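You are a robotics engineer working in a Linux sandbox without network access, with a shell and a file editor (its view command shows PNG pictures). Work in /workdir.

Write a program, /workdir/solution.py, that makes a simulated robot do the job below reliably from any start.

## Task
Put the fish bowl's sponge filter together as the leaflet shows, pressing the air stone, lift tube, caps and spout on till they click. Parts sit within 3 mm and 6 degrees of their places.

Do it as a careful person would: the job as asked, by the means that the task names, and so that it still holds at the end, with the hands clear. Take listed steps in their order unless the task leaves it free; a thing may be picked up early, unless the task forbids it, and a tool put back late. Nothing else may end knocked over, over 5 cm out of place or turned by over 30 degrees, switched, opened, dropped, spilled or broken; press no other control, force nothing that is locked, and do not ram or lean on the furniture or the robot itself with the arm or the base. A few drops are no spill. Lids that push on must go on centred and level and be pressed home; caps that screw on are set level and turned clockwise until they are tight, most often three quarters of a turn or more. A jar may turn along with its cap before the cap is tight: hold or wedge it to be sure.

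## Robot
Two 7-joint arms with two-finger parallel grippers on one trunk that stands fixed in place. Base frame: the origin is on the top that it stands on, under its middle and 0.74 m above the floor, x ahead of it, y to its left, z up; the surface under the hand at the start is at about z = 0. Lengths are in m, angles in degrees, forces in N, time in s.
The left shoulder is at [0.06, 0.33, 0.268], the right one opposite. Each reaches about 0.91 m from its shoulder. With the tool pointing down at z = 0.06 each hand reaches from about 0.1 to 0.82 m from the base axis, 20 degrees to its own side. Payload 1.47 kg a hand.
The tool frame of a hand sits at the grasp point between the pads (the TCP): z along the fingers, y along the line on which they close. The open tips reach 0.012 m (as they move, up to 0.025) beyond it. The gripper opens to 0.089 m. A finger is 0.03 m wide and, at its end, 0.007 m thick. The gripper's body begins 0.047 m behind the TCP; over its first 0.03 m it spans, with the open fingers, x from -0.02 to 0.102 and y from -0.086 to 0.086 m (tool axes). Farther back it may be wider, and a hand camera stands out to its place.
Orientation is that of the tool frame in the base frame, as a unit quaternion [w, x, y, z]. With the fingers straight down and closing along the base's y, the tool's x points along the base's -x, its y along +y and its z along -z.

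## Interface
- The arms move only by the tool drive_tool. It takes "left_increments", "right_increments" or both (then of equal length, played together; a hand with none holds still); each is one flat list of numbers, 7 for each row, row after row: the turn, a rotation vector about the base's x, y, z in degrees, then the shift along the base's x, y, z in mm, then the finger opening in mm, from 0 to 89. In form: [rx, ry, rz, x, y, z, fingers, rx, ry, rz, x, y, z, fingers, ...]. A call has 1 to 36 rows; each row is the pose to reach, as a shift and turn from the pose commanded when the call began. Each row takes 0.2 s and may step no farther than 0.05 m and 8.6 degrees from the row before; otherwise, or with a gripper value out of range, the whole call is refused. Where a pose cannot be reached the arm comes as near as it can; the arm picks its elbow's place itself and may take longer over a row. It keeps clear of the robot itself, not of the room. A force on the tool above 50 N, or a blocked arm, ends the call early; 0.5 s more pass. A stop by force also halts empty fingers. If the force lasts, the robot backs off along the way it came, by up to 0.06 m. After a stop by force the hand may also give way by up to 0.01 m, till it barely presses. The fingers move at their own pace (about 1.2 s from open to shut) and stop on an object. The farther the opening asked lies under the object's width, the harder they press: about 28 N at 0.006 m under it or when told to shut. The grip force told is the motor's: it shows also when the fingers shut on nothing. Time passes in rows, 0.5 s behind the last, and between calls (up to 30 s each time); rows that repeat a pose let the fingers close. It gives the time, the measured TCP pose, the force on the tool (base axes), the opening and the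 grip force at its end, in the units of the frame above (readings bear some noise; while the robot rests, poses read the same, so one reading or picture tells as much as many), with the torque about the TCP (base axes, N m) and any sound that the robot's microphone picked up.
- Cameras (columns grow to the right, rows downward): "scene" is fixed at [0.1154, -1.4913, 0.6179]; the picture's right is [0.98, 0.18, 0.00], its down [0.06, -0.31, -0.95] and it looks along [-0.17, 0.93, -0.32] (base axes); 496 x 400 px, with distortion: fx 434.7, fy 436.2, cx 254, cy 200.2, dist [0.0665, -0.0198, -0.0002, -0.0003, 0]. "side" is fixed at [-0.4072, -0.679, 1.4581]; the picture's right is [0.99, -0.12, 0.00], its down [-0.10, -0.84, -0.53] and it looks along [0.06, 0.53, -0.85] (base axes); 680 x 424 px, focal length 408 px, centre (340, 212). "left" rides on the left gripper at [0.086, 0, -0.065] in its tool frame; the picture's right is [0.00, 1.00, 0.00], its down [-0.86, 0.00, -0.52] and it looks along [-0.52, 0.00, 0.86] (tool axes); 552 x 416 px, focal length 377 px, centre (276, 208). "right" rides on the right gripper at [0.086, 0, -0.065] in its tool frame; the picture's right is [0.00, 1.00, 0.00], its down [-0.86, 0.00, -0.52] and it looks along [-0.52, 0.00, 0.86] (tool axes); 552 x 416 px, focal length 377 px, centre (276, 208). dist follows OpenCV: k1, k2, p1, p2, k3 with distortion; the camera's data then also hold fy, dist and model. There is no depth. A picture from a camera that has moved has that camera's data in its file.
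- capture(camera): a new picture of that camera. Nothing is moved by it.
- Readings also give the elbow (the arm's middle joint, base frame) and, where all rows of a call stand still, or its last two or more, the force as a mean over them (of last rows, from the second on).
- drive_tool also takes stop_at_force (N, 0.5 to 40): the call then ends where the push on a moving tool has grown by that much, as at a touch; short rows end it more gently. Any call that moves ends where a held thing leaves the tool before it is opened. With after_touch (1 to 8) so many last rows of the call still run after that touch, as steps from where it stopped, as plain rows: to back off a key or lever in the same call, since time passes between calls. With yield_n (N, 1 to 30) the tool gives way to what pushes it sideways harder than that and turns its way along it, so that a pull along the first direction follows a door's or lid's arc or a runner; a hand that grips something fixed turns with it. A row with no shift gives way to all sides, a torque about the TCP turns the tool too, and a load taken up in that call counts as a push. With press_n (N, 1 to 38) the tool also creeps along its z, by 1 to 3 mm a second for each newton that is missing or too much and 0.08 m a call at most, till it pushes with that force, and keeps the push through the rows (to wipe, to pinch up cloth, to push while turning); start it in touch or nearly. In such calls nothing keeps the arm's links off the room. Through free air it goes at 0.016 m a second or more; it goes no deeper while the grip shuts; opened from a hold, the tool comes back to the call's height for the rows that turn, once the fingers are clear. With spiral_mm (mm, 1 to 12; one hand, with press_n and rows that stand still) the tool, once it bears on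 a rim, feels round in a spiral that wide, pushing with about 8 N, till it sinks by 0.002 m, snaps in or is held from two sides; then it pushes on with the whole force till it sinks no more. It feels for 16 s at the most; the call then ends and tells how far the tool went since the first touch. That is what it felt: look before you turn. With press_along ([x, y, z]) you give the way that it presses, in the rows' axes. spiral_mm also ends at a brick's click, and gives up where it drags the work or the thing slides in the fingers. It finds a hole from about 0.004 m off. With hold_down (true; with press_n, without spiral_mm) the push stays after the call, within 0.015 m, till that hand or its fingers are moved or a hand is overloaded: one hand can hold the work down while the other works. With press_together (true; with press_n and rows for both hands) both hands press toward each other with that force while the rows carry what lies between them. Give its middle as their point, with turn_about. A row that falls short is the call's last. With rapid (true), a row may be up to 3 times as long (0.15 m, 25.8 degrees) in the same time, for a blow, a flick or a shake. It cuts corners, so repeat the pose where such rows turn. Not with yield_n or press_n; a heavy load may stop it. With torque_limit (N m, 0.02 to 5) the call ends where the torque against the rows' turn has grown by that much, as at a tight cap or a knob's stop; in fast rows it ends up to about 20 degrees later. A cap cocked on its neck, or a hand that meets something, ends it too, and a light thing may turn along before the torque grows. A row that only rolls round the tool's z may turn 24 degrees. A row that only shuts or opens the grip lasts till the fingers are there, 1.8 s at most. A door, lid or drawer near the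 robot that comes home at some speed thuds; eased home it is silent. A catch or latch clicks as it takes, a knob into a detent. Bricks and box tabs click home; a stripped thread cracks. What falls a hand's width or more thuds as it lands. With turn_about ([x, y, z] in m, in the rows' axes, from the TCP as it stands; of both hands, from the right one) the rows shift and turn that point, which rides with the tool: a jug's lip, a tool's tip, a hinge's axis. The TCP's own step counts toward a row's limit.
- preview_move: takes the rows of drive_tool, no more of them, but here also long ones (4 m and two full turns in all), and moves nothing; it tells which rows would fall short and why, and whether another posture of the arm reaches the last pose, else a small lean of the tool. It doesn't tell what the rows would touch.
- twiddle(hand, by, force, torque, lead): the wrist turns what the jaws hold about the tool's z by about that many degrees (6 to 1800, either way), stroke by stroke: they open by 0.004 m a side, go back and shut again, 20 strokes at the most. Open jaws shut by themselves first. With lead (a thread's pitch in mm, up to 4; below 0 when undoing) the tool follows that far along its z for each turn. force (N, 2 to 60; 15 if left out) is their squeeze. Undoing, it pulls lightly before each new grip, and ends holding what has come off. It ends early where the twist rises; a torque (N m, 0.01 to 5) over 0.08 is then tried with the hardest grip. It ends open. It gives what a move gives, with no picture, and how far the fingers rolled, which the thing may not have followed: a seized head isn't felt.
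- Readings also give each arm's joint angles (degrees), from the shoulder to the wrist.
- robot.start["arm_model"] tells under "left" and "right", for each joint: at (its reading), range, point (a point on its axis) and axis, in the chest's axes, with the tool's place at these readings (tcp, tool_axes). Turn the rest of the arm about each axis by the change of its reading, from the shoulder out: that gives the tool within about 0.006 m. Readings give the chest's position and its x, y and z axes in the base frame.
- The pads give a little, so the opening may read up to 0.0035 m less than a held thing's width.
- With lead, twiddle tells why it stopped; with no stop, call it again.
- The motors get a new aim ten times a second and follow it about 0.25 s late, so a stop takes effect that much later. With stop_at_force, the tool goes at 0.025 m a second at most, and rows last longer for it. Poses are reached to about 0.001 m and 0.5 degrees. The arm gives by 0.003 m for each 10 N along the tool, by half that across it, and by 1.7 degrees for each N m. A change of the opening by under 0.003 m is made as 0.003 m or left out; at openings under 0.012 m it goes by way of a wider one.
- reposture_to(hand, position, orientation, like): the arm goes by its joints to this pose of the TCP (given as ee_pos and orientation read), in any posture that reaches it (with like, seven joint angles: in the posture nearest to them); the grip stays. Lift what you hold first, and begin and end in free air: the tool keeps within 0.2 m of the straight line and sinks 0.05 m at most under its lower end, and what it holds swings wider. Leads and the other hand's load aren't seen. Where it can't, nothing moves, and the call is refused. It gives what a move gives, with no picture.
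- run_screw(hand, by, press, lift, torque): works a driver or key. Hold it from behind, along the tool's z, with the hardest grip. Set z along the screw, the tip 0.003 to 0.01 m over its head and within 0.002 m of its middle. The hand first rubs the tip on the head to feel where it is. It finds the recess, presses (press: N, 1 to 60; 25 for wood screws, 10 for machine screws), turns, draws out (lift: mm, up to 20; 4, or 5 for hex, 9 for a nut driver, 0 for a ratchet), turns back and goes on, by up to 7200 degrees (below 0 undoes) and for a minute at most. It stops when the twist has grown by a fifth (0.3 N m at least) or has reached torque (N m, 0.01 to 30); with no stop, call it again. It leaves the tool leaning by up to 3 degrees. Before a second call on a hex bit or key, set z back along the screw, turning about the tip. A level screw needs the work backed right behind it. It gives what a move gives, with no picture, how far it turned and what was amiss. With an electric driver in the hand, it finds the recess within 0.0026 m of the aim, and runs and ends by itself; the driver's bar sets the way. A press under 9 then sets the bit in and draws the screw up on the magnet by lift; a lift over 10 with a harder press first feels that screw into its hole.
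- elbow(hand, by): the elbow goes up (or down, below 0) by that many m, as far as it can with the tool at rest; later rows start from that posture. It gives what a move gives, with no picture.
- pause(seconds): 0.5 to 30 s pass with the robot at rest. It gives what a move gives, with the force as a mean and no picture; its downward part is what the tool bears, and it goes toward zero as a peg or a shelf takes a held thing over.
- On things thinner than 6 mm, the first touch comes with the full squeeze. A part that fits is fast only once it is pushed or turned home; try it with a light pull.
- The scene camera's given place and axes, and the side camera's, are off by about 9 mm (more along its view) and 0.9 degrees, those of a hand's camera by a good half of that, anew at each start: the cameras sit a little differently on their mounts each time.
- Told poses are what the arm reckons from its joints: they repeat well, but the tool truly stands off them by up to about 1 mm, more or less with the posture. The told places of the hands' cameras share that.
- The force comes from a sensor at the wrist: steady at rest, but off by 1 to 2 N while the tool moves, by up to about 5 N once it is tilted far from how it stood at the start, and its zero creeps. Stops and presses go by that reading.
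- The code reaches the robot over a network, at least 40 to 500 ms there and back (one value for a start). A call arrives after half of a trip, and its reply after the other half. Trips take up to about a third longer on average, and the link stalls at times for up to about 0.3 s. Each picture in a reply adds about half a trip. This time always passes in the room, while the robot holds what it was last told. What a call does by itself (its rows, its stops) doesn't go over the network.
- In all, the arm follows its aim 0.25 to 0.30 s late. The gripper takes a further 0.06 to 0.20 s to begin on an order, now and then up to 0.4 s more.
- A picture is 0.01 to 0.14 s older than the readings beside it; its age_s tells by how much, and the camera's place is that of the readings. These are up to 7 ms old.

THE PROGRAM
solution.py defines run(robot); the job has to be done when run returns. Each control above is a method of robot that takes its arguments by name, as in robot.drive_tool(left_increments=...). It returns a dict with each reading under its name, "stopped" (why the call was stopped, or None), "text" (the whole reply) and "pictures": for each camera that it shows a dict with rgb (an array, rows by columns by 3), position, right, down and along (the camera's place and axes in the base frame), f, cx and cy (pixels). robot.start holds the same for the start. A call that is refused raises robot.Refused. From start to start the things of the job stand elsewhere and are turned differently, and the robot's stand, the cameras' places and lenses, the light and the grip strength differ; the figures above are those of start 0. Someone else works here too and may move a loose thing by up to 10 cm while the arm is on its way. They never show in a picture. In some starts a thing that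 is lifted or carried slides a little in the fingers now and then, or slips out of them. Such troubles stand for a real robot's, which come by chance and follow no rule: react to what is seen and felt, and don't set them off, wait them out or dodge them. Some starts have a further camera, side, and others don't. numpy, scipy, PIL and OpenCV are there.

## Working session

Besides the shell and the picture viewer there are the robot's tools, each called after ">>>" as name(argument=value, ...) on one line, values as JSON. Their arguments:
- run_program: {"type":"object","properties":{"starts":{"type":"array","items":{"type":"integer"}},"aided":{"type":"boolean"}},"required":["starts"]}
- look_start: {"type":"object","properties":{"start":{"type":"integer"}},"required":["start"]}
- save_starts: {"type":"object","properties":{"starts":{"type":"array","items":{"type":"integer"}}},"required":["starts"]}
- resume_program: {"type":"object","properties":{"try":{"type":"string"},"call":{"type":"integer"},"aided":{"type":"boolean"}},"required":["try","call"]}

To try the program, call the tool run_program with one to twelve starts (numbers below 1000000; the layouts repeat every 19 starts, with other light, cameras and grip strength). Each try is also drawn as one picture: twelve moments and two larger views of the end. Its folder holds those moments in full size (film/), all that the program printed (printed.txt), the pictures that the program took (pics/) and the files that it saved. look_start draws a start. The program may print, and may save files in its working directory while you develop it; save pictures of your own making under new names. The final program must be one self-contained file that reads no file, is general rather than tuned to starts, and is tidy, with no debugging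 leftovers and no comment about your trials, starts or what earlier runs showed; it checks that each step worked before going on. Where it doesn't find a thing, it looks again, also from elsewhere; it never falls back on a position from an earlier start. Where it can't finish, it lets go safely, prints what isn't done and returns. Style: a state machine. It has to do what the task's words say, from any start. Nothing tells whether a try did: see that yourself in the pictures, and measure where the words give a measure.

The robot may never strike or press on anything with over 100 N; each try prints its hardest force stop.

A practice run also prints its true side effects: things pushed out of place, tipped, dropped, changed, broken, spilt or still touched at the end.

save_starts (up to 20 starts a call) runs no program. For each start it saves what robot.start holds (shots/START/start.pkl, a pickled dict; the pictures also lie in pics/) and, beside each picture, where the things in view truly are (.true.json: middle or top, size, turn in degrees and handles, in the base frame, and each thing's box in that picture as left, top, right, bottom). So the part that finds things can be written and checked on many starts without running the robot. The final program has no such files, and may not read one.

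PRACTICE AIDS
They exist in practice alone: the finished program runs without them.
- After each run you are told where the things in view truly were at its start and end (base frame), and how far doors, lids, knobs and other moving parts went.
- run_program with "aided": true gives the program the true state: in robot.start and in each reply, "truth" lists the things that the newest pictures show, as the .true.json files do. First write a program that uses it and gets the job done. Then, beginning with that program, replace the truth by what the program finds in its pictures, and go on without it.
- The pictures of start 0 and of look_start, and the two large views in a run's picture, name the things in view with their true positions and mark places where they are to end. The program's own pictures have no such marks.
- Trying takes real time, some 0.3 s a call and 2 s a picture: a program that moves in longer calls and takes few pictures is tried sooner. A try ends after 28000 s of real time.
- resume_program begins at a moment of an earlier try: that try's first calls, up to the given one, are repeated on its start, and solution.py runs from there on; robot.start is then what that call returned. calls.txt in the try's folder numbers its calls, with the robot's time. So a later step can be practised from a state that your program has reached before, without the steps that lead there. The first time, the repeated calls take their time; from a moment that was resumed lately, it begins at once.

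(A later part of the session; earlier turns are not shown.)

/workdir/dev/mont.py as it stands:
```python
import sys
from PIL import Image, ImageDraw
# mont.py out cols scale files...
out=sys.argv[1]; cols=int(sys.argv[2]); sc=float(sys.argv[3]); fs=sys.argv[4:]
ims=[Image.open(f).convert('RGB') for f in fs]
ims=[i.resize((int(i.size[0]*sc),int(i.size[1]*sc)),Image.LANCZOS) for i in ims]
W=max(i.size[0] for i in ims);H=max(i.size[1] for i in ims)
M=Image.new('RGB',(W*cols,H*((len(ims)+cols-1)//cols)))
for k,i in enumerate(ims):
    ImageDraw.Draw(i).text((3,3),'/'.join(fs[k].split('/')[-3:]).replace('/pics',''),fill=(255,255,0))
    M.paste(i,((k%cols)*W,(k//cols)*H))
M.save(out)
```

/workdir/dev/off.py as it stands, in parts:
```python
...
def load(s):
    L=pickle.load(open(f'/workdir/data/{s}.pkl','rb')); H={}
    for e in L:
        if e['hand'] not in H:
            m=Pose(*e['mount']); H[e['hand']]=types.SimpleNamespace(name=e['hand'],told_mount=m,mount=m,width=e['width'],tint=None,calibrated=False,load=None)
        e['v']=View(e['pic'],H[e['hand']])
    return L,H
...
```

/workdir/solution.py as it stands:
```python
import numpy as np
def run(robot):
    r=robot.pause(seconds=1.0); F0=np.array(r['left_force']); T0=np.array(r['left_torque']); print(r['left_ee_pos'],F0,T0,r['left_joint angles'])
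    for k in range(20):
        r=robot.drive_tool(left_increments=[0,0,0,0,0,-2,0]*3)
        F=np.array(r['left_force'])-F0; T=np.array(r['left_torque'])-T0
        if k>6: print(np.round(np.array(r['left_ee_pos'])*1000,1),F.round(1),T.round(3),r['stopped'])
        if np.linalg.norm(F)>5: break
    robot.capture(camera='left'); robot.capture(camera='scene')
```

```bash
cd /workdir && cat src/p2_vision.py; cat dev/hooks.py
```

```text
# ---------------------------------------------------------------- pictures

# Colours as log(red / green), log(blue / green) and log(green), each less that of the bare board.
SHADES = [
    ("board", 0.0, 0.0, 0.05), ("board", -0.07, 0.04, -0.2), ("board", 0.08, -0.15, 0.1),
    ("table", 0.08, -0.04, -0.5), ("table", 0.03, -0.01, -1.1), ("table", 0.25, -0.4, -0.6),
    ("table", -0.05, 0.02, -0.7), ("paper", -0.06, 0.14, 0.15), ("mat", -0.37, 0.17, -0.75),
    ("dark", -0.16, 0.23, -0.5), ("dark", -0.11, 0.21, -1.0), ("dark", -0.09, 0.17, -1.9),
    ("dark", -0.15, 0.22, -0.1),
    ("blue", -0.65, 0.69, -0.4), ("blue", -0.6, 0.65, -1.2), ("pale", -0.4, 0.39, -0.05),
    ("pale", -0.38, 0.38, -0.5), ("green", -0.8, -0.22, -0.2), ("green", -0.7, -0.2, -0.9),
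    ("clear", -0.36, -0.12, -0.3), ("clear", -0.4, -0.14, -0.9),
]
BOARD_SHADE = np.array([0.08, -0.18, 5.08])
ALIKE = {"green": ("green", "clear"), "clear": ("green", "clear")}


def camera_pose(picture):
    u, _, v = np.linalg.svd(np.array([picture[key] for key in ("right", "down", "along")], float).T)
    return Pose(picture["position"], u @ v)


def pick(image, pixels, method=cv2.INTER_LINEAR):
    """Values of an image at pixel places that are given as rows by columns by 2."""
    return cv2.remap(image, np.ascontiguousarray(pixels, np.float32), None, method,
                     borderMode=cv2.BORDER_REPLICATE)


def cut_off(corners, least):
    """Points that span the part of a convex body that lies beyond a least z."""
    kept, lost = corners[corners[:, 2] >= least], corners[corners[:, 2] < least]
    spans = lost[None] - kept[:, None]
    crossings = kept[:, None] + spans * (least - kept[:, None, 2:]) / spans[..., 2:]
    return np.vstack([kept, crossings.reshape(-1, 3)])


class View:
    """A picture of a hand's camera, with where it was taken from."""

    def __init__(self, picture, hand):
        self.hand = hand
        self.tool = camera_pose(picture) @ hand.told_mount.inverse()
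        self.focal = float(picture["f"])
        self.centre = np.array([picture["cx"], picture["cy"]], float) - 0.5
        self.image = cv2.GaussianBlur(np.asarray(picture["rgb"], np.float32), (0, 0), 0.7)
        self.size = np.array(self.image.shape[1::-1])
        self.fingers = Thing(Kind("fingers", "dark", finger_solids(round(hand.width / MM, 1))), self.tool)
        self.links = Thing(Kind("links", "dark", link_solids(round(hand.width / MM))), self.tool)
        self.carried = [Thing(load.kind.pinched(hand.width, load.pose.R[1]), self.tool @ load.pose)
                        for load in [hand.load] if load]
        self.shares = {}

    @property
    def camera(self):
        return self.tool @ self.hand.mount

    def project(self, points):
        local = self.camera.inverse() @ points
        return local[..., :2] / np.maximum(local[..., 2:], 0.01) * self.focal + self.centre

    def rays(self, pixels):
        return np.c_[(pixels - self.centre) / self.focal, np.ones(len(pixels))] @ self.camera.R.T

    def shows(self, pixels, border=3):
        return ((pixels > border) & (pixels < self.size - 1 - border)).all(-1)

    def board_tint(self, board):
        """The gains that give the bare board its usual colour in this camera."""
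        grid = np.array(list(itertools.product(np.linspace(-0.1, 0.1, 30), np.linspace(-0.2, 0.2, 60), [0])))
        pixels = self.project(board.pose @ grid + BOARD_TOP * Z)
        colours = pick(self.image, pixels[self.shows(pixels)][None])[0]
        colours = colours[colours[:, 0] >= np.percentile(colours[:, 0], 45)]
        return np.exp(BOARD_SHADE[2] + np.array([BOARD_SHADE[0], 0, BOARD_SHADE[1]])) / np.median(colours, 0)

    @cached_property
    def labels(self):
        red, green, blue = cv2.split(np.log(cv2.GaussianBlur(self.image, (0, 0), 0.7) * self.hand.tint + 4))
        weights = np.array([1, 1, 0.2], np.float32)
        shade = (np.dstack([red - green, blue - green, green]) - BOARD_SHADE).astype(np.float32) * weights
        known = np.array([row[1:] for row in SHADES], np.float32) * weights
        return (shade @ known.T - (known ** 2).sum(1) / 2).argmax(-1)

    def share(self, colour):
        """How surely each pixel has this colour, from 0 to 1."""
        if colour not in self.shares:
            wanted = np.array([row[0] in ALIKE.get(colour, (colour,)) for row in SHADES], np.float32)
            self.shares[colour] = cv2.GaussianBlur(wanted[self.labels], (0, 0), 0.7)
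        return self.shares[colour]

    def mask(self, things, grow=0):
        """The pixels that things cover."""
        mask, back = np.zeros(self.image.shape[:2], np.uint8), self.camera.inverse()
        for thing in things:
            for solid in thing.kind.solids:
                points = cut_off(back @ thing.pose @ solid.corners, 0.02)
                if len(points):
                    pixels = points[:, :2] / points[:, 2:] * self.focal + self.centre
                    cv2.fillConvexPoly(mask, cv2.convexHull((pixels * 8).astype(np.int32)), 1, shift=3)
        return cv2.dilate(mask, np.ones((2 * grow + 1,) * 2, np.uint8)) > 0

    def depths(self, rays, things):
        """The depth at which each ray first meets one of the things."""
        depths = np.full(len(rays), np.inf)
        eye, lengths = self.camera.p, np.linalg.norm(rays, axis=1)
        for thing in things:
            back = thing.pose.inverse()
            origin, local = back @ eye, rays @ back.R.T
            for solid in thing.kind.solids:
                way = solid.middle - origin
                near = np.flatnonzero(way @ way - (local @ way / lengths) ** 2 < solid.radius ** 2)
                if len(near):
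                    enter, leave = solid.crossing(origin, local[near])
                    depths[near] = np.minimum(depths[near], np.where((enter < leave) & (enter > 0), enter, np.inf))
        return depths

    def contour(self, corners, spacing):
        """Points round the picture of a convex figure, with the outward normals there."""
        pixels = self.project(corners)
        ring = cv2.convexHull(pixels.astype(np.float32), returnPoints=False)[:, 0]
        ring = np.r_[ring, ring[0]]
        sides = np.diff(pixels[ring], axis=0)
        marks = np.r_[0, np.cumsum(np.linalg.norm(sides, axis=1) + 1e-9)]
        count = int(np.clip(marks[-1] / spacing, 10, 120))
        spots = (np.arange(count) + 0.5) * marks[-1] / count
        k = np.searchsorted(marks, spots) - 1
        shares = ((spots - marks[k]) / (marks[k + 1] - marks[k]))[:, None]
        points = corners[ring[k]] * (1 - shares) + corners[ring[k + 1]] * shares
        return points, sides[k][:, ::-1] * [1, -1] / (marks[k + 1] - marks[k])[:, None]

    def outline(self, thing, others):
        """The visible edges of a thing: points, normals, and which of them lie on its silhouette."""
        eye = thing.pose.inverse() @ self.camera.p
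        figures = [(solid.corners, True) for solid in thing.kind.solids]
        figures += [(rim, False) for rim in thing.kind.rims
                    if unit(eye - rim.mean(0))[2] * np.sign(rim[0, 2] - thing.kind.length / 2) > 0.3]
        pieces = [(*self.contour(thing.pose @ corners, 3.5), outer) for corners, outer in figures]
        points, normals = (np.vstack([piece[k] for piece in pieces]) for k in (0, 1))
        outer = np.concatenate([np.full(len(piece[0]), piece[2]) for piece in pieces])
        pixels, depths = self.project(points), (self.camera.inverse() @ points)[:, 2]
        beside = self.rays(pixels + np.where(outer, 1.5, 3)[:, None] * normals)
        own = self.depths(beside, [thing])
        keep = self.shows(pixels) & np.where(outer, np.isinf(own), np.abs(own - depths) < 0.008)
        for rays in (beside, self.rays(pixels - 2 * normals)):
            keep &= self.depths(rays, others) > depths - 0.003
        hand = [self.links] if thing is self.fingers else [self.links, self.fingers]
        for shift in (-3, 3):
            keep &= self.depths(self.rays(pixels + shift * normals), hand) > depths + 0.012
        return points[keep], normals[keep], outer[keep]

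    def edges(self, pixels, normals, outer, colour, radius):
        """How far along each normal the likeliest edge lies, and whether there is one."""
        steps = np.arange(-radius - 3, radius + 3.01, 0.5)
        lines = pixels[:, None] + steps[None, :, None] * normals[:, None]
        along = (normals[:, ::-1] * [1, -1])[:, None]
        profile = sum(pick(self.image, lines + k * along, cv2.INTER_CUBIC) for k in (-1, 0, 1)) / 3
        slope = np.linalg.norm((profile[:, 2:] - profile[:, :-2]) * self.hand.tint, axis=2)[:, 3:-3]
        share = pick(self.share(colour), lines)
        border = np.where(outer[:, None], (0.2 + share[:, :-10]) * (1.2 - share[:, 10:]), 1)
        peak = (slope[:, 1:-1] >= slope[:, :-2]) & (slope[:, 1:-1] >= slope[:, 2:]) & (slope[:, 1:-1] > 2.5)
        score = peak * np.sqrt(slope[:, 1:-1]) * border * np.exp(-0.5 * (steps[5:-5] / radius) ** 2)
        best, row = score.argmax(1), np.arange(len(pixels))
        before, top, after = (slope[row, best + k] for k in range(3))
        return (steps[5:-5][best] + 0.25 * (before - after) / np.minimum(before - 2 * top + after, -1e-6),
                score.max(1) > 0.3)


def fit(things, views, others, spread, radii, frame=np.eye(3), calibrate=False):
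    """Moves things as one till their edges lie on those in the views. Tells what share then do.

    The spread says how far off their pose may be, along and about the frame's axes. The edges are
    sought within each of the radii (pixels) in turn. Calibrating also corrects the camera's mount,
    with the fingers as a further mark.
    """
    hand, count = views[0].hand, 12 + 2 * len(views)
    slack = np.r_[spread[:3], np.radians(spread[3:]), np.repeat([0.012, 0.01], 3) * calibrate,
                  np.full(count - 12, 0.7 if len(views) > 1 else 0)] + 1e-7
    total, support = np.zeros(count), 0.0
    for radius in radii:
        slopes, misses, seen, pivot = [], [], 0, things[0].middle
        for k, view in enumerate(views):
            for figure in things + [view.fingers] * calibrate:
                moves = figure is not view.fingers
                hiding = [other for other in others + things + view.carried if other is not figure] * moves
                points, normals, outer = view.outline(figure, hiding)
                if len(points) < 5:
                    continue
                pixels = view.project(points) + total[12 + 2 * k:14 + 2 * k] * moves
                miss, found = view.edges(pixels, normals, outer, figure.kind.colour, radius)
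                found &= outer | (radius < 10)
                local = view.camera.inverse() @ points
                pull = np.c_[normals, -(normals * local[:, :2]).sum(1) / local[:, 2]] * view.focal / local[:, 2:]
                push = pull @ view.camera.R.T * moves
                rows = np.zeros((len(points), count))
                rows[:, :12] = np.c_[push @ frame, np.cross(points - pivot, push) @ frame,
                                     -pull, -np.cross(local, pull)]
                rows[:, 12 + 2 * k:14 + 2 * k] = normals * moves
                slopes.append(rows[found] * slack)
                misses.append(miss[found])
                seen += len(points)
        if not slopes:
            return 0.0
        slopes, misses, step = np.vstack(slopes), np.concatenate(misses), np.zeros(count)
        for width in (0.7 * radius, 0.4 * radius, 0.3 * radius):
            weighted = slopes.T / (1 + ((misses - slopes @ step) / width) ** 2) / max(1.0, width) ** 2
            step = np.linalg.solve(weighted @ slopes + np.eye(count), weighted @ misses - total / slack)
        support = float((np.abs(misses - slopes @ step) < 0.9).sum() / seen)
        step *= slack
        total += step
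        for thing in things:
            thing.pose = thing.pose.turned(frame @ np.degrees(step[3:6]), pivot).shifted(frame @ step[:3])
        if calibrate:
            hand.mount = hand.mount @ Pose(step[6:9], turn(np.degrees(step[9:12])))
    return support


def spread_of(shift, degrees):
    return np.r_[np.broadcast_to(shift, 3), np.broadcast_to(degrees, 3)].astype(float)


class Patch:
    """The pixels round a place in some views, to weigh guesses at how a thing lies there."""

    def __init__(self, kind, middle, views, others):
        self.parts = []
        reach = np.linalg.norm(kind.corners - kind.middle, axis=1).max() + 0.008
        for view in views:
            distance = norm(middle - view.camera.p)
            hiding = [other for other in others if other.kind.colour in ALIKE.get(kind.colour, (kind.colour,))
                      or (other.kind.colour != "board" and norm(other.middle - view.camera.p) < distance)]
            disc = np.zeros(view.image.shape[:2], np.uint8)
            cv2.circle(disc, view.project(middle).round().astype(int).tolist(),
                       int(1.1 * view.focal * reach / distance), 1, -1)
            valid = np.flatnonzero((disc > 0) & ~view.mask(hiding, 2) & ~view.mask([view.fingers, view.links], 5))
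            self.parts.append((view, valid, view.share(kind.colour).ravel()[valid]))

    def overlap(self, thing):
        """The pixels that both the guess and the colour cover, over those that either does."""
        both, either = 0.0, 30.0
        for view, valid, share in self.parts:
            covered = view.mask([thing]).ravel()[valid]
            both += share[covered].sum()
            either += covered.sum() + share[~covered].sum()
        return float(both / either)


def resting(kind, axes, place, ground):
    """A thing that lies on the ground in this attitude, its middle over the place."""
    thing = Thing(kind, Pose(level(place) - level(axes @ kind.middle), axes))
    thing.pose = thing.pose.shifted(-ground.gap(thing.corners) * Z)
    return thing


def attitudes(kind):
    """The ways that a thing may stand or lie."""
    if kind is FOOT:
        return [turn(yaw * Z) for yaw in range(-90, 90, 10)]
    spins = range(0, 360, 30) if kind is SPOUT else [0]
    rolls = (SPOUT_ROLL, -SPOUT_ROLL) if kind is SPOUT else [0]
    upright = [turn(spin * Z) @ turn(flip * X) for spin in spins for flip in ((0, 180) if kind is SPOUT else [0])]
    lying = [turn(yaw * Z) @ turn(90 * Y) @ turn(roll * Z)
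             for yaw in range(0, 360, 8 if kind in TUBES else 20) for roll in rolls]
    tipped = [turn(30 * toward(yaw)) for yaw in range(0, 360, 60)] if kind in (CAP, COARSE, FINE) else []
    return upright + lying + tipped


def locate(kind, place, views, others, ground, radii, guesses=(), tries=7):
    """The best fit of a thing near a place, with its worth from 0 to 1."""
    starts = [resting(kind, axes, place, ground) for axes in attitudes(kind)]
    patch = Patch(kind, np.mean([start.middle for start in starts], axis=0), views, others)
    starts.sort(key=patch.overlap, reverse=True)
    chosen = [Thing(kind, guess.pose) for guess in guesses]
    if guesses and kind.stands and kind is not SPOUT:
        chosen.append(resting(kind, np.eye(3), place, ground))
    for start in starts:
        if len(chosen) < tries and all(
                angle(start.pose.axis, other.pose.axis) > 25
                or (kind in (SPOUT, FOOT) and angle(start.pose.R[:, 0], other.pose.R[:, 0]) > 50) for other in chosen):
            chosen.append(start)
    results = []
    for thing in chosen:
        support = fit([thing], views, others, spread_of([0.02, 0.02, 0.004], [1, 1, 25] if kind is FOOT else 25), radii)
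        afloat = max(0.0, abs(ground.gap(thing.corners)) - 0.004) / 0.05
        askew = 0.06 * (7 < thing.tilt % 90 < 83)
        results.append((patch.overlap(thing) * (0.5 + 0.5 * support) - afloat - askew, thing))
    worth, thing = max(results, key=lambda result: result[0])
    return thing, worth


def hollowness(thing, views):
    """How much darker than its margin the middle of a thing's lower end looks; None if it isn't seen."""
    kind, end = thing.kind, thing.pose
    view = max(views, key=lambda view: -unit(view.camera.p - end.p) @ end.axis)
    sight = unit(view.camera.p - end.p)
    if -sight @ end.axis < 0.3:
        return None
    across = unit(np.cross(end.axis, sight))
    middles = np.array([end.p + a * across + b * np.cross(end.axis, across)
                        for a in np.linspace(-0.0007, 0.0007, 5) for b in np.linspace(-0.0012, 0.0012, 5)])
    reach = 0.55 * kind.socket + 0.45 * kind.radius
    left, middle, right = (pick(view.image, view.project(middles + side * reach * across)[None])[0].sum(1) + 10
                           for side in (-1, 0, 1))
    return float(np.log(np.minimum(left, right) / middle).max())


def plan_view(views, colour, height, hiding=()):
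    """A map of where the views see a colour at this height; with no colour, of their brightness."""
    places = Relief.places(*np.indices(Relief.SHAPE)) + height * Z
    votes, lookers = np.zeros(Relief.SHAPE, np.float32), np.zeros(Relief.SHAPE, np.float32)
    for view in views:
        pixels = view.project(places)
        hand = [view.fingers, view.links] + view.carried
        hidden = view.mask(hiding, 2) | view.mask(hand, 8 if view.hand.calibrated else 25)
        seen = view.shows(pixels) * pick((~hidden).astype(np.float32), pixels)
        votes += seen * pick(view.share(colour) if colour else np.log(view.image[..., 1] + 4), pixels)
        lookers += seen
    return np.where(lookers > 0.5, votes / np.maximum(lookers, 0.5), 0).astype(np.float32)


def box_sum(chart, length, breadth):
    """The mean of a map over a box round each cell."""
    return cv2.blur(chart, (int(breadth / Relief.CELL) | 1, int(length / Relief.CELL) | 1))


def room_map(taken):
    """How far each cell of a map is from the nearest one that is taken."""
    return cv2.distanceTransform((~taken).astype(np.uint8), cv2.DIST_L2, 3) * Relief.CELL


def peaks(chart, apart, least, most):
    """The places of a map's highest tops."""
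    chart, found = chart.copy(), []
    while len(found) < most and chart.max() > least:
        row, column = np.unravel_index(chart.argmax(), chart.shape)
        found.append(Relief.places(row, column))
        cv2.circle(chart, (int(column), int(row)), int(apart / Relief.CELL), 0, -1)
    return found


def blob_middles(chart, least_area):
    count, _, stats, middles = cv2.connectedComponentsWithStats((chart > 0.5).astype(np.uint8))
    return [Relief.places(*middles[k][::-1]) for k in range(1, count)
            if stats[k, cv2.CC_STAT_AREA] * Relief.CELL ** 2 > least_area]




# ================= DEV HOOKS
import os, time, pickle, traceback
_LOG=None; _VIEWS=[]; _N=[0]; _JOB=[None]; _DEPTH=[0]; _TRUTH={}
def dbg(*a):
    print(*a,file=_LOG,flush=True)
def _r(v,k=1): return np.round(np.asarray(v,float),k).tolist()
_look=Hand.look
def look(self):
    v=_look(self); v.number=_N[0]; pickle.dump(dict(n=v.number,hand=self.name,width=self.width,truth=_TRUTH.get('now'),calls=_CALLS[0],state=_JOB[0].state),open('views.pk','ab')); _N[0]+=1; _VIEWS.append(v); return v
Hand.look=look
_call=Rig.call; _CALLS=[0]
def call(self,control,**a):
    o=_call(self,control,**a); _CALLS[0]+=1; job=_JOB[0]
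    if control=='capture' and o.get('truth'): _TRUTH['now']=o['truth']
    if control=='drive_tool':
        h=job.hand; opts={k:v for k,v in a.items() if 'increments' not in k}
        extra=[l for l in o['text'].split('\n') if l and not l.startswith(('time','left_','right_','chest','left j','right j','truth'))]
        if job.state in ('thread','press','true_up','push','twist') or extra or opts or (job.state=='pick' and len(a[h.name+'_increments'])==21):
            rows=a[h.name+'_increments']
            dbg('      #%d n%d d%s'%(_CALLS[0],len(rows)//7,_r(rows[-4:-1])),opts or '','p',_r(h.pose.p/MM),'F',_r(h.force),'w%.1f g%.1f'%(h.width/MM,h.reading('grasp_force')),('tip '+str(_r(h.pose@h.load.pose.p/MM))) if h.load and job.state in('thread','press') else '',o.get('heard') or '',' '.join(extra).replace('the force on the tool changed by as much as was asked; the commanded pose now lies on the row\'s line, as far along as the','FORCE')[:150])
    if control=='preview_move' and 'fall short' in o['text']: dbg('      preview',o['text'][o['text'].find('('):][:140])
    if control=='reposture_to': dbg('      reposture')
    return o
Rig.call=call
_fit=fit
def fit(things,views,*a,**k):
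    p0=things[0].pose; m0=things[0].middle; s=_fit(things,views,*a,**k); fr=k.get('frame',np.eye(3))
    if not _DEPTH[0]: dbg('    fit',things[0].kind.name,len(things),'v',[v.number for v in views],'sup %.2f'%s,'d',_r(fr.T@(things[0].middle-m0)/MM),'r',_r(fr.T@turn_vector(things[0].pose.R@p0.R.T)))
    return s
_locate=locate
def locate(*a,**k):
    _DEPTH[0]+=1
    try: t,w=_locate(*a,**k)
    finally: _DEPTH[0]-=1
    if _JOB[0].state=='inspect': dbg('    locate',t.kind.name,_r(t.middle/MM),'tilt %.0f worth %.2f'%(t.tilt,w))
    return t,w
_hollow=hollowness
def hollowness(*a):
    h=_hollow(*a); dbg('    hollow',h and round(h,2)); return h
_overlap=Patch.overlap
def overlap(self,t):
    o=_overlap(self,t)
    if not _DEPTH[0]: dbg('      overlap %s %.2f'%(t.kind.name,o))
    return o
Patch.overlap=overlap
def _draw(job,state):
    for v in _VIEWS:
        im=np.clip(v.image*(v.hand.tint if v.hand.tint is not None else 1),0,255).astype(np.uint8)[...,::-1].copy(); b=job.bench
        things=[t for t in b.loose+b.assembly+[b.board]+b.leaflets[:1] if t is not None]
        if job.part is not None and job.part not in things: things.append(job.part)
        things+=v.carried
        for t in things:
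            if v.shows(v.project(t.corners)).any() or t.kind in(BOARD,LEAFLET):
                for p in v.project(v.outline(t,[o for o in things if o is not t and o.kind is not BOARD])[0]): cv2.circle(im,(int(p[0]*16),int(p[1]*16)),10,(0,0,255),-1,cv2.LINE_AA,4)
        cv2.putText(im,'%d %s'%(v.number,state),(4,16),0,.6,(0,255,255),2); cv2.imwrite('ov/%03d.jpg'%v.number,im,[cv2.IMWRITE_JPEG_QUALITY,92])
    _VIEWS.clear()
import io, zlib, base64
class _P(pickle.Pickler):
    def persistent_id(s,o):
        if isinstance(o,View): return 'None'
        if isinstance(o,Rig): return 'RIG'
        if isinstance(o,(type,Kind)):
            for k,v in list(globals().items()):
                if v is o and (isinstance(o,Kind) or o.__module__==__name__): return k
class _U(pickle.Unpickler):
    def persistent_load(s,k): return None if k=='None' else s.rig if k=='RIG' else globals()[k]
def _snap(job):
    if job.bench.ground is not None: job.bench.ground.charts={}
    b=io.BytesIO(); _P(b).dump(dict(job.__dict__,overview=[],_n=_N[0],_c=_CALLS[0],_sounds=job.rig.sounds,_readings={k:v for k,v in job.rig.readings.items() if k not in('pictures','truth','text')})); return zlib.compress(b.getvalue())
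def restore(blob,robot):
    job=Job.__new__(Job); rig=Rig.__new__(Rig); rig.robot=robot; u=_U(io.BytesIO(zlib.decompress(blob))); u.rig=rig; job.__dict__.update(u.load())
    rig.sounds=job._sounds; rig.readings=job._readings; _N[0]=job._n; _CALLS[0]=job._c; _JOB[0]=job; return job
def _wrap(name):
    f=getattr(Job,name)
    def g(self):
        self.state=name; t0=time.process_time(); dbg('%s  [t %.0f call %d pic %d %s]'%(name.upper(),self.rig.readings['time'],_CALLS[0],_N[0],self.hand.name),self.seat.kind.name if self.seat else '')
        if name not in('choose','plan'): open('states/%04d_%s.pk'%(_CALLS[0],name),'wb').write(_snap(self))
        try: return f(self)
        except Trouble as e: dbg('  TROUBLE',e); raise
        except Exception: dbg(traceback.format_exc()); raise
        finally:
            if name=='plan' and self.course:
                p=self.course; g=p.grasp; tl=p.goal.pose@g.held.pose.inverse()
                dbg('    plan %s %s cost %.1f g%.1f w%.0f+%.0f lean %.0f/%.0f yaw %.0f/%.0f fall %.0f held %s cpu %.1f'%(p.hand.name,'SEAT' if p.goal.seat else 'rest%s%d'%(_r(p.goal.pose.p[:2],2),angle(p.goal.pose.axis,Z)),p.cost,g.cost,g.width/MM,(g.opening-g.width)/MM,lean(g.tool),lean(tl),lean_and_yaw(g.tool.R)[1],lean_and_yaw(tl.R)[1],p.fall/MM,_r(g.held.middle/MM),time.process_time()-t0))
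            if name=='sort_out': dbg('    loose',[(t.kind.name[:6],_r(t.middle[:2],2)) for t in self.bench.loose])
            if name=='align' and self.target is not None and self.hand.load: dbg('    target',_r(self.target.p/MM),'held mid',_r(self.hand.pose@self.hand.load.middle/MM))
            if name in('align','check','inspect','set_down') and self.seat and 'now' in _TRUTH:
                key=self.seat.kind.name.split()[0]; dbg('    truth',[(_r(np.array(t['centre'])/MM,0),t['tilt'],t['yaw']) for t in _TRUTH['now'] if key in t['name'] and (key!='strainer' or 'tube' in t['name'])])
            _draw(self,name)
            pickle.dump(dict(state=name,calls=_CALLS[0],mounts=[(h.mount.p,h.mount.R,h.tint) for h in self.hands]),open('last.pkl','wb'))
    setattr(Job,name,g)
for _s in State:
    if _s is not State.DONE: _wrap(_s.name.lower())
RESUME=None
def run(robot):
    global _LOG
    _LOG=open('log.txt','w'); os.makedirs('ov',exist_ok=True); os.makedirs('states',exist_ok=True); _N[0]=_CALLS[0]=0
    if RESUME: job=restore(base64.b64decode(RESUME),robot); first=State[job.state.upper()]; job.setbacks=0
    else: job=Job(robot); _JOB[0]=job; job.state=''; first=State.SURVEY
    job.MOST_SETBACKS=int(SETBACKS); job.run(first); dbg('END t %.0f calls %d pics %d setbacks %d cpu %.0f'%(job.rig.readings['time'],_CALLS[0],_N[0],job.setbacks,time.process_time()))
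```

```bash
cd /workdir && ls runs | tail -30; cat dev/p1.py; cat dev/load.py; cat /tmp/n1.py; grep -v '^ *$' runs/026_start7/log.txt | head -120
```

```text
021_start4
021_start5
021_start9
022_start2
023_start0
024_start11
024_start14
024_start15
024_start16
024_start17
024_start18
024_start2
024_start6
024_start7
024_start8
025_start7
026_start0
026_start1
026_start10
026_start12
026_start13
026_start15
026_start3
026_start4
026_start5
026_start6
026_start7
026_start9
027_start7
028_start7
# offline planner check
exec(open('/workdir/dev/v2.py').read().split("if __name__")[0])
def nogrip(pl):
    h,s,d=pl.nudge(); raise Trouble('nudge %s lean %.0f by %s z %.0f.'%(h.name,lean(s),(d/MM).round(),s.p[2]/MM))
st=pickle.load(open(sorted(glob.glob('/workdir/shots/*/start.pkl'))[0],'rb'))
for s in map(int,sys.argv[1:]) if sys.argv[1:] else STARTS:
    L,H,b=cached(s); b.pending=[]; rig=Rig(types.SimpleNamespace(start=st)); hands=[Hand(rig,'right'),Hand(rig,'left')]; b.sorted_out=True
    for g in b.loose:
        es=[e for e in L if e['tag'] not in('survey','foot') and NAMES[e['tag'].rsplit(' ',1)[0]] is g.kind and norm(level(e['v'].camera@[0,0,.19]-g.middle))<.05]
        es=[e for e in es if e['hand']==es[-1]['hand']]
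        if es:
            vs=[e['v'] for e in es]; g.pose=locate(g.kind,g.middle,vs[:2],b.things(g),b.ground,NEAR_RADII,[g])[0].pose
            if g.kind is STONE and (hollowness(g,vs) or .2)<(hollowness(g.flipped(),vs) or .2): g.pose=g.flipped().pose
        if g.kind in SPONGES+(CAP,) and g.tilt>90: g.pose=g.flipped().pose
        b.settle(g)
    act=hands[0]; print('start',s)
    for seat in leaflet_steps():
        part=min([t for t in b.loose if t.kind is seat.kind],key=lambda t:norm(t.middle-seat.pose(b.foot).p))
        for k in range(3):
            t0=time.time()
            try: p=Planner(b,hands,act,part).plan(seat) or nogrip(Planner(b,hands,act,part))
            except Trouble as e: print('   FAIL',e,part.middle.round(3),round(part.tilt)); break
            g=p.grasp; tl=p.goal.pose@g.held.pose.inverse(); act=p.hand
            if len(sys.argv)==2 or p.cost>2 or act is hands[1]: print('  %-14s %s t%3.0f %s %s cost %.1f g%.1f w%.0f+%.0f lean %.0f/%.0f yaw %.0f/%.0f fall %.0f %.1fs'%(seat.kind.name,part.middle[:2].round(2),part.tilt,p.hand.name[0],'SEAT' if p.goal.seat else 'rest%s%d'%(p.goal.pose.p[:2].round(2),angle(p.goal.pose.axis,Z)),p.cost,g.cost,g.width/MM,(g.opening-g.width)/MM,lean(g.tool),lean(tl),lean_and_yaw(g.tool.R)[1],lean_and_yaw(tl.R)[1],p.fall/MM,time.time()-t0),flush=True)
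            part.pose=p.goal.pose
            if p.goal.seat: break
        b.loose.remove(part); part.pose=seat.pose(b.foot); b.fitted.append(part)
import sys,os,glob,types,pickle
os.environ.setdefault('OMP_NUM_THREADS','1')
exec(open('/workdir/solution.py').read())
_LOG=open('/dev/null','w')
_st=pickle.load(open(sorted(glob.glob('/workdir/shots/*/start.pkl'))[0],'rb'))
def snap(run,call):
    f=sorted(glob.glob(f'/workdir/runs/{run}/states/{call:04d}_*.pk'))[-1]
    return restore(open(f,'rb').read(),types.SimpleNamespace(start=_st))
exec(open('/workdir/dev/v2.py').read().split("if __name__")[0])
st=pickle.load(open(sorted(glob.glob('/workdir/shots/*/start.pkl'))[0],'rb'))
for s in map(int,sys.argv[1:]):
    L,H,b=cached(s); b.pending=[]; rig=Rig(types.SimpleNamespace(start=st)); hands=[Hand(rig,'right'),Hand(rig,'left')]; b.sorted_out=True
    g=[t for t in b.loose if t.kind is STONE][0]
    es=[e for e in L if e['tag'].startswith('air stone')]; es=[e for e in es if e['hand']==es[-1]['hand']]; vs=[e['v'] for e in es]; g.pose=locate(g.kind,g.middle,vs[:2],b.things(g),b.ground,NEAR_RADII,[g])[0].pose; b.settle(g)
    print(b.leaflets[0].kind is LEAFLET, g.middle.round(3))
    sh=[]
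    for k in range(3):
        t0=time.time(); h,p,d=Planner(b,hands,hands[0],g,sh).nudge()
        if h is None: print('none'); break
        print(s,h.name,'lean %.0f'%lean(p),'yaw %.0f'%lean_and_yaw(p.R)[1],(d/MM).round(),(p.p/MM).round(1),round(time.time()-t0,1)); sh.append(p)
SURVEY  [t 0 call 0 pic 0 left] 
      reposture
    fit board 1 v [0, 1, 2] sup 0.96 d [0.3, 0.1, 0.0] r [-0.0, -0.0, -0.2]
CALIBRATE  [t 20 call 15 pic 3 right] 
    fit foot 1 v [3, 4, 5, 6] sup 0.76 d [-3.6, -0.8, -0.0] r [0.0, -0.0, 0.2]
    fit foot 1 v [7, 8, 9, 10] sup 0.86 d [-0.2, 0.7, -0.0] r [-0.0, 0.0, -0.1]
    fit board 1 v [0, 1, 2] sup 0.96 d [-0.9, 0.4, -0.0] r [0.0, 0.0, -0.0]
SORT_OUT  [t 70 call 43 pic 11 left] 
    loose [('strain', [0.36, 0.23]), ('lift t', [0.42, 0.02]), ('strain', [0.42, 0.23]), ('coarse', [0.37, 0.35]), ('coarse', [0.23, 0.36]), ('fine s', [0.37, -0.13]), ('fine s', [0.23, 0.19]), ('spout', [0.22, -0.1]), ('cap', [0.47, 0.35]), ('cap', [0.3, 0.11]), ('air st', [0.49, 0.28])]
CHOOSE  [t 70 call 43 pic 11 left] 
INSPECT  [t 70 call 43 pic 11 left] air stone
      reposture
    locate air stone [483.4, 282.8, 5.8] tilt 89 worth 0.85
    fit air stone 1 v [13, 14] sup 0.96 d [0.4, -0.1, 0.7] r [-0.1, 0.1, -0.5]
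    hollow 0.0
    hollow 0.26
    fit air stone 1 v [13, 14] sup 0.92 d [-0.5, -0.3, 0.2] r [-0.8, 1.8, 0.0]
    fit board 1 v [11, 12, 13, 14] sup 0.68 d [-1.7, -2.1, -0.0] r [-0.0, 0.0, -0.0]
    truth [([485.0, 283.0, 5.0], 91, -65.0)]
PLAN  [t 99 call 59 pic 15 left] air stone
NUDGE  [t 99 call 59 pic 15 left] air stone
      #63 n15 d[-0.2, 0.4, -40.0] {'stop_at_force': 3.0} p [484.0, 311.3, 31.0] F [-0.3, 0.3, -0.4] w0.0 g22.9   stopped in row 12 (left hand): FORCE tool got
INSPECT  [t 129 call 65 pic 15 left] air stone
    locate air stone [483.2, 282.8, 6.5] tilt 89 worth 0.85
    fit air stone 1 v [17, 18] sup 0.89 d [0.1, -0.1, -0.0] r [-0.5, 0.4, 0.3]
    hollow 0.09
    hollow 0.1
    fit air stone 1 v [17, 18] sup 0.92 d [0.7, 0.3, -0.0] r [0.1, -0.6, -0.0]
    fit board 1 v [15, 16, 17, 18] sup 0.86 d [-2.6, -1.7, -0.0] r [-0.0, 0.0, -0.1]
    truth [([485.0, 283.0, 5.0], 91, -65.0)]
PLAN  [t 154 call 80 pic 19 left] air stone
NUDGE  [t 154 call 80 pic 19 left] air stone
      #83 n15 d[-0.2, 0.4, -40.1] {'stop_at_force': 3.0} p [483.5, 310.0, 25.7] F [-0.3, 0.2, -0.4] w0.0 g22.5   stopped in row 15 (left hand): FORCE tool got
INSPECT  [t 182 call 85 pic 19 left] air stone
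    locate air stone [483.2, 282.7, 6.8] tilt 92 worth 0.88
    fit air stone 1 v [21, 22] sup 0.84 d [0.3, 0.1, 0.1] r [-0.4, 1.4, 0.3]
    hollow 0.11
    hollow 0.12
    fit air stone 1 v [21, 22] sup 0.85 d [0.7, 0.3, -0.1] r [-0.4, 0.6, 0.1]
    fit board 1 v [19, 20, 21, 22] sup 0.50 d [-1.4, -1.8, -0.0] r [-0.0, 0.0, -0.1]
    truth [([485.0, 283.0, 5.0], 91, -65.0)]
PLAN  [t 198 call 98 pic 23 left] air stone
NUDGE  [t 198 call 98 pic 23 left] air stone
      #101 n15 d[0.1, -0.2, -39.7] {'stop_at_force': 3.0} p [480.4, 297.2, 34.6] F [-0.3, 0.0, -0.5] w0.0 g22.9   stopped in row 15 (left hand): FORCE tool got
INSPECT  [t 225 call 103 pic 23 left] air stone
    locate air stone [483.1, 282.9, 6.3] tilt 91 worth 0.89
    fit air stone 1 v [25, 26] sup 0.89 d [0.1, -0.3, 0.5] r [-0.4, 1.0, -0.0]
    hollow -0.03
    hollow 0.12
    fit air stone 1 v [25, 26] sup 0.85 d [0.5, 0.3, -0.2] r [-0.3, 0.7, 0.4]
    fit board 1 v [23, 24, 25, 26] sup 0.86 d [-2.7, -1.9, -0.0] r [-0.0, 0.0, -0.1]
    truth [([485.0, 283.0, 5.0], 91, -65.0)]
PLAN  [t 249 call 117 pic 27 left] air stone
NUDGE  [t 249 call 117 pic 27 left] air stone
      #123 n15 d[0.4, 0.2, -40.3] {'stop_at_force': 3.0} p [483.6, 310.7, 25.3] F [-0.1, 0.3, -0.6] w0.0 g22.3   
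      #124 n21 d[0.1, -80.5, 0.2] {'stop_at_force': 4} p [483.0, 271.5, 25.9] F [-0.1, 0.3, -0.6] w0.0 g21.9   stopped in row 12 (left hand): FORCE tool got
INSPECT  [t 287 call 126 pic 27 left] air stone
    locate air stone [484.7, 244.1, 6.4] tilt 87 worth 0.14
  TROUBLE the air stone is not where it was seen
    truth [([496.0, 256.0, 5.0], 90, 170.0)]
RECOVER  [t 294 call 132 pic 29 left] air stone
SURVEY  [t 294 call 132 pic 29 left] air stone
SORT_OUT  [t 310 call 143 pic 32 right] air stone
    fit foot 1 v [29, 30, 31] sup 0.98 d [2.2, 0.4, -0.1] r [0.0, 0.0, 0.2]
    loose [('strain', [0.36, 0.23]), ('strain', [0.42, 0.23]), ('lift t', [0.42, 0.02]), ('coarse', [0.37, 0.35]), ('coarse', [0.23, 0.36]), ('fine s', [0.37, -0.13]), ('fine s', [0.23, 0.19]), ('spout', [0.22, -0.1]), ('cap', [0.47, 0.35]), ('cap', [0.3, 0.11])]
CHOOSE  [t 310 call 143 pic 32 right] air stone
SEARCH  [t 310 call 143 pic 32 right] air stone
CHOOSE  [t 328 call 155 pic 36 right] air stone
INSPECT  [t 328 call 155 pic 36 right] air stone
    locate air stone [494.5, 256.8, 6.6] tilt 88 worth 0.79
    fit air stone 1 v [37, 38] sup 0.94 d [0.4, -0.4, -0.4] r [-0.5, -0.0, -0.9]
    hollow None
    hollow 0.06
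    fit board 1 v [36, 37, 38] sup 0.78 d [-2.2, -0.8, -0.0] r [-0.0, 0.0, 0.0]
    truth [([496.0, 256.0, 5.0], 90, 170.0)]
PLAN  [t 344 call 165 pic 39 right] air stone
NUDGE  [t 344 call 165 pic 39 right] air stone
      #172 n15 d[-0.1, 0.1, -39.5] {'stop_at_force': 3.0} p [491.8, 273.2, 52.6] F [-0.3, 0.1, -0.1] w0.0 g22.7   stopped in row 8 (left hand): FORCE tool got
INSPECT  [t 383 call 174 pic 39 left] air stone
    locate air stone [494.4, 256.0, 5.9] tilt 90 worth 0.85
    fit air stone 1 v [41, 42] sup 0.94 d [0.2, -0.4, -0.1] r [-0.3, -0.0, -0.8]
    hollow 0.8
    hollow 0.02
    fit board 1 v [39, 40, 41, 42] sup 0.97 d [-3.2, -0.8, -0.0] r [-0.0, 0.0, -0.1]
    truth [([496.0, 256.0, 5.0], 90, 170.0)]
PLAN  [t 420 call 191 pic 43 left] air stone
NUDGE  [t 420 call 191 pic 43 left] air stone
      #194 n15 d[0.1, -0.2, -39.7] {'stop_at_force': 3.0} p [490.6, 226.8, 50.7] F [0.0, 0.5, -0.4] w0.0 g17.1   stopped in row 8 (left hand): FORCE tool got
INSPECT  [t 444 call 196 pic 43 left] air stone
    locate air stone [494.7, 255.7, 5.8] tilt 91 worth 0.86
    fit air stone 1 v [45, 46] sup 0.97 d [0.0, 0.0, 0.3] r [-0.9, 0.1, -0.6]
    hollow 0.81
    hollow 0.02
    fit board 1 v [43, 44, 45, 46] sup 0.94 d [-3.1, -0.6, -0.0] r [-0.0, -0.0, -0.1]
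    truth [([496.0, 256.0, 5.0], 90, 170.0)]
PLAN  [t 467 call 210 pic 47 left] air stone
NUDGE  [t 467 call 210 pic 47 left] air stone
      #216 n15 d[-0.1, -0.7, -40.2] {'stop_at_force': 3.0} p [491.9, 274.8, 50.2] F [-0.7, 0.5, 0.2] w0.0 g21.8   stopped in row 8 (left hand): FORCE tool got
INSPECT  [t 493 call 218 pic 47 left] air stone
    locate air stone [494.6, 256.0, 6.0] tilt 89 worth 0.85
    fit air stone 1 v [49, 50] sup 0.92 d [-0.0, 0.1, 0.0] r [0.2, 0.4, -0.3]
    hollow 0.55
    hollow 0.02
    fit board 1 v [47, 48, 49, 50] sup 0.95 d [-3.1, -1.3, -0.0] r [-0.0, 0.0, -0.2]
    truth [([496.0, 256.0, 5.0], 90, 170.0)]
PLAN  [t 515 call 232 pic 51 left] air stone
NUDGE  [t 515 call 232 pic 51 left] air stone
      #238 n15 d[-0.4, 0.4, -40.5] {'stop_at_force': 3.0} p [491.4, 226.0, 51.1] F [-0.3, 0.6, -0.4] w0.0 g21.9   stopped in row 8 (left hand): FORCE tool got
INSPECT  [t 541 call 240 pic 51 left] air stone
    locate air stone [494.5, 256.1, 6.4] tilt 90 worth 0.87
    fit air stone 1 v [53, 54] sup 0.92 d [0.1, 0.2, -0.3] r [0.4, 0.4, 0.2]
    hollow 0.72
    hollow 0.04
    fit board 1 v [51, 52, 53, 54] sup 0.97 d [-3.1, -0.3, -0.0] r [0.0, -0.0, -0.1]
    truth [([496.0, 256.0, 5.0], 90, 170.0)]
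PLAN  [t 578 call 257 pic 55 left] air stone
NUDGE  [t 578 call 257 pic 55 left] air stone
      #264 n15 d[0.6, -0.3, -39.1] {'stop_at_force': 3.0} p [487.9, 280.1, 32.5] F [0.1, 0.7, -0.2] w0.0 g22.2   
      #265 n7 d[-1.0, -25.1, -0.8] {'stop_at_force': 4} p [487.8, 271.1, 32.5] F [0.1, 0.8, 0.1] w0.0 g21.9   stopped in row 5 (left hand): FORCE tool got
INSPECT  [t 614 call 267 pic 55 left] air stone
```

```bash
cd /workdir && python3 dev/mont.py /tmp/m.png 2 1 runs/026_start7/ov/011.jpg runs/026_start7/ov/012.jpg runs/026_start7/ov/013.jpg runs/026_start7/ov/002.jpg; ls shots; python3 - <<'E'
import json,glob
for f in sorted(glob.glob('/workdir/shots/7/pics/*.true.json'))[:4]:
    d=json.load(open(f)); 
    print(f)
    for t in (d if isinstance(d,list) else d.get('things',d)):
        if any(k in t['name'] for k in('stone','leaflet','board','card','stand')): print(t)
E
```

```text
0
1
10
11
12
13
14
15
16
17
18
2
3
4
5
6
7
8
9
/workdir/shots/7/pics/000_left.true.json
{'name': 'air stone', 'centre': [0.485, 0.283, 0.005], 'size': [0.01, 0.01, 0.022], 'yaw': -65.0, 'tilt': 91, 'foot_top_z': [-0.002, 0.013], 'box': [112, 126, 132, 149]}
/workdir/shots/7/pics/000_right.true.json
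{'name': 'air stone', 'centre': [0.485, 0.283, 0.005], 'size': [0.01, 0.01, 0.022], 'yaw': -65.0, 'tilt': 91, 'foot_top_z': [-0.002, 0.013]}
/workdir/shots/7/pics/000_scene.true.json
{'name': 'air stone', 'centre': [0.485, 0.283, 0.005], 'size': [0.01, 0.01, 0.022], 'yaw': -65.0, 'tilt': 91, 'foot_top_z': [-0.002, 0.013], 'box': [415, 231, 425, 235]}
/workdir/shots/7/pics/000_side.true.json
{'name': 'air stone', 'centre': [0.485, 0.283, 0.005], 'size': [0.01, 0.01, 0.022], 'yaw': -65.0, 'tilt': 91, 'foot_top_z': [-0.002, 0.013]}
```

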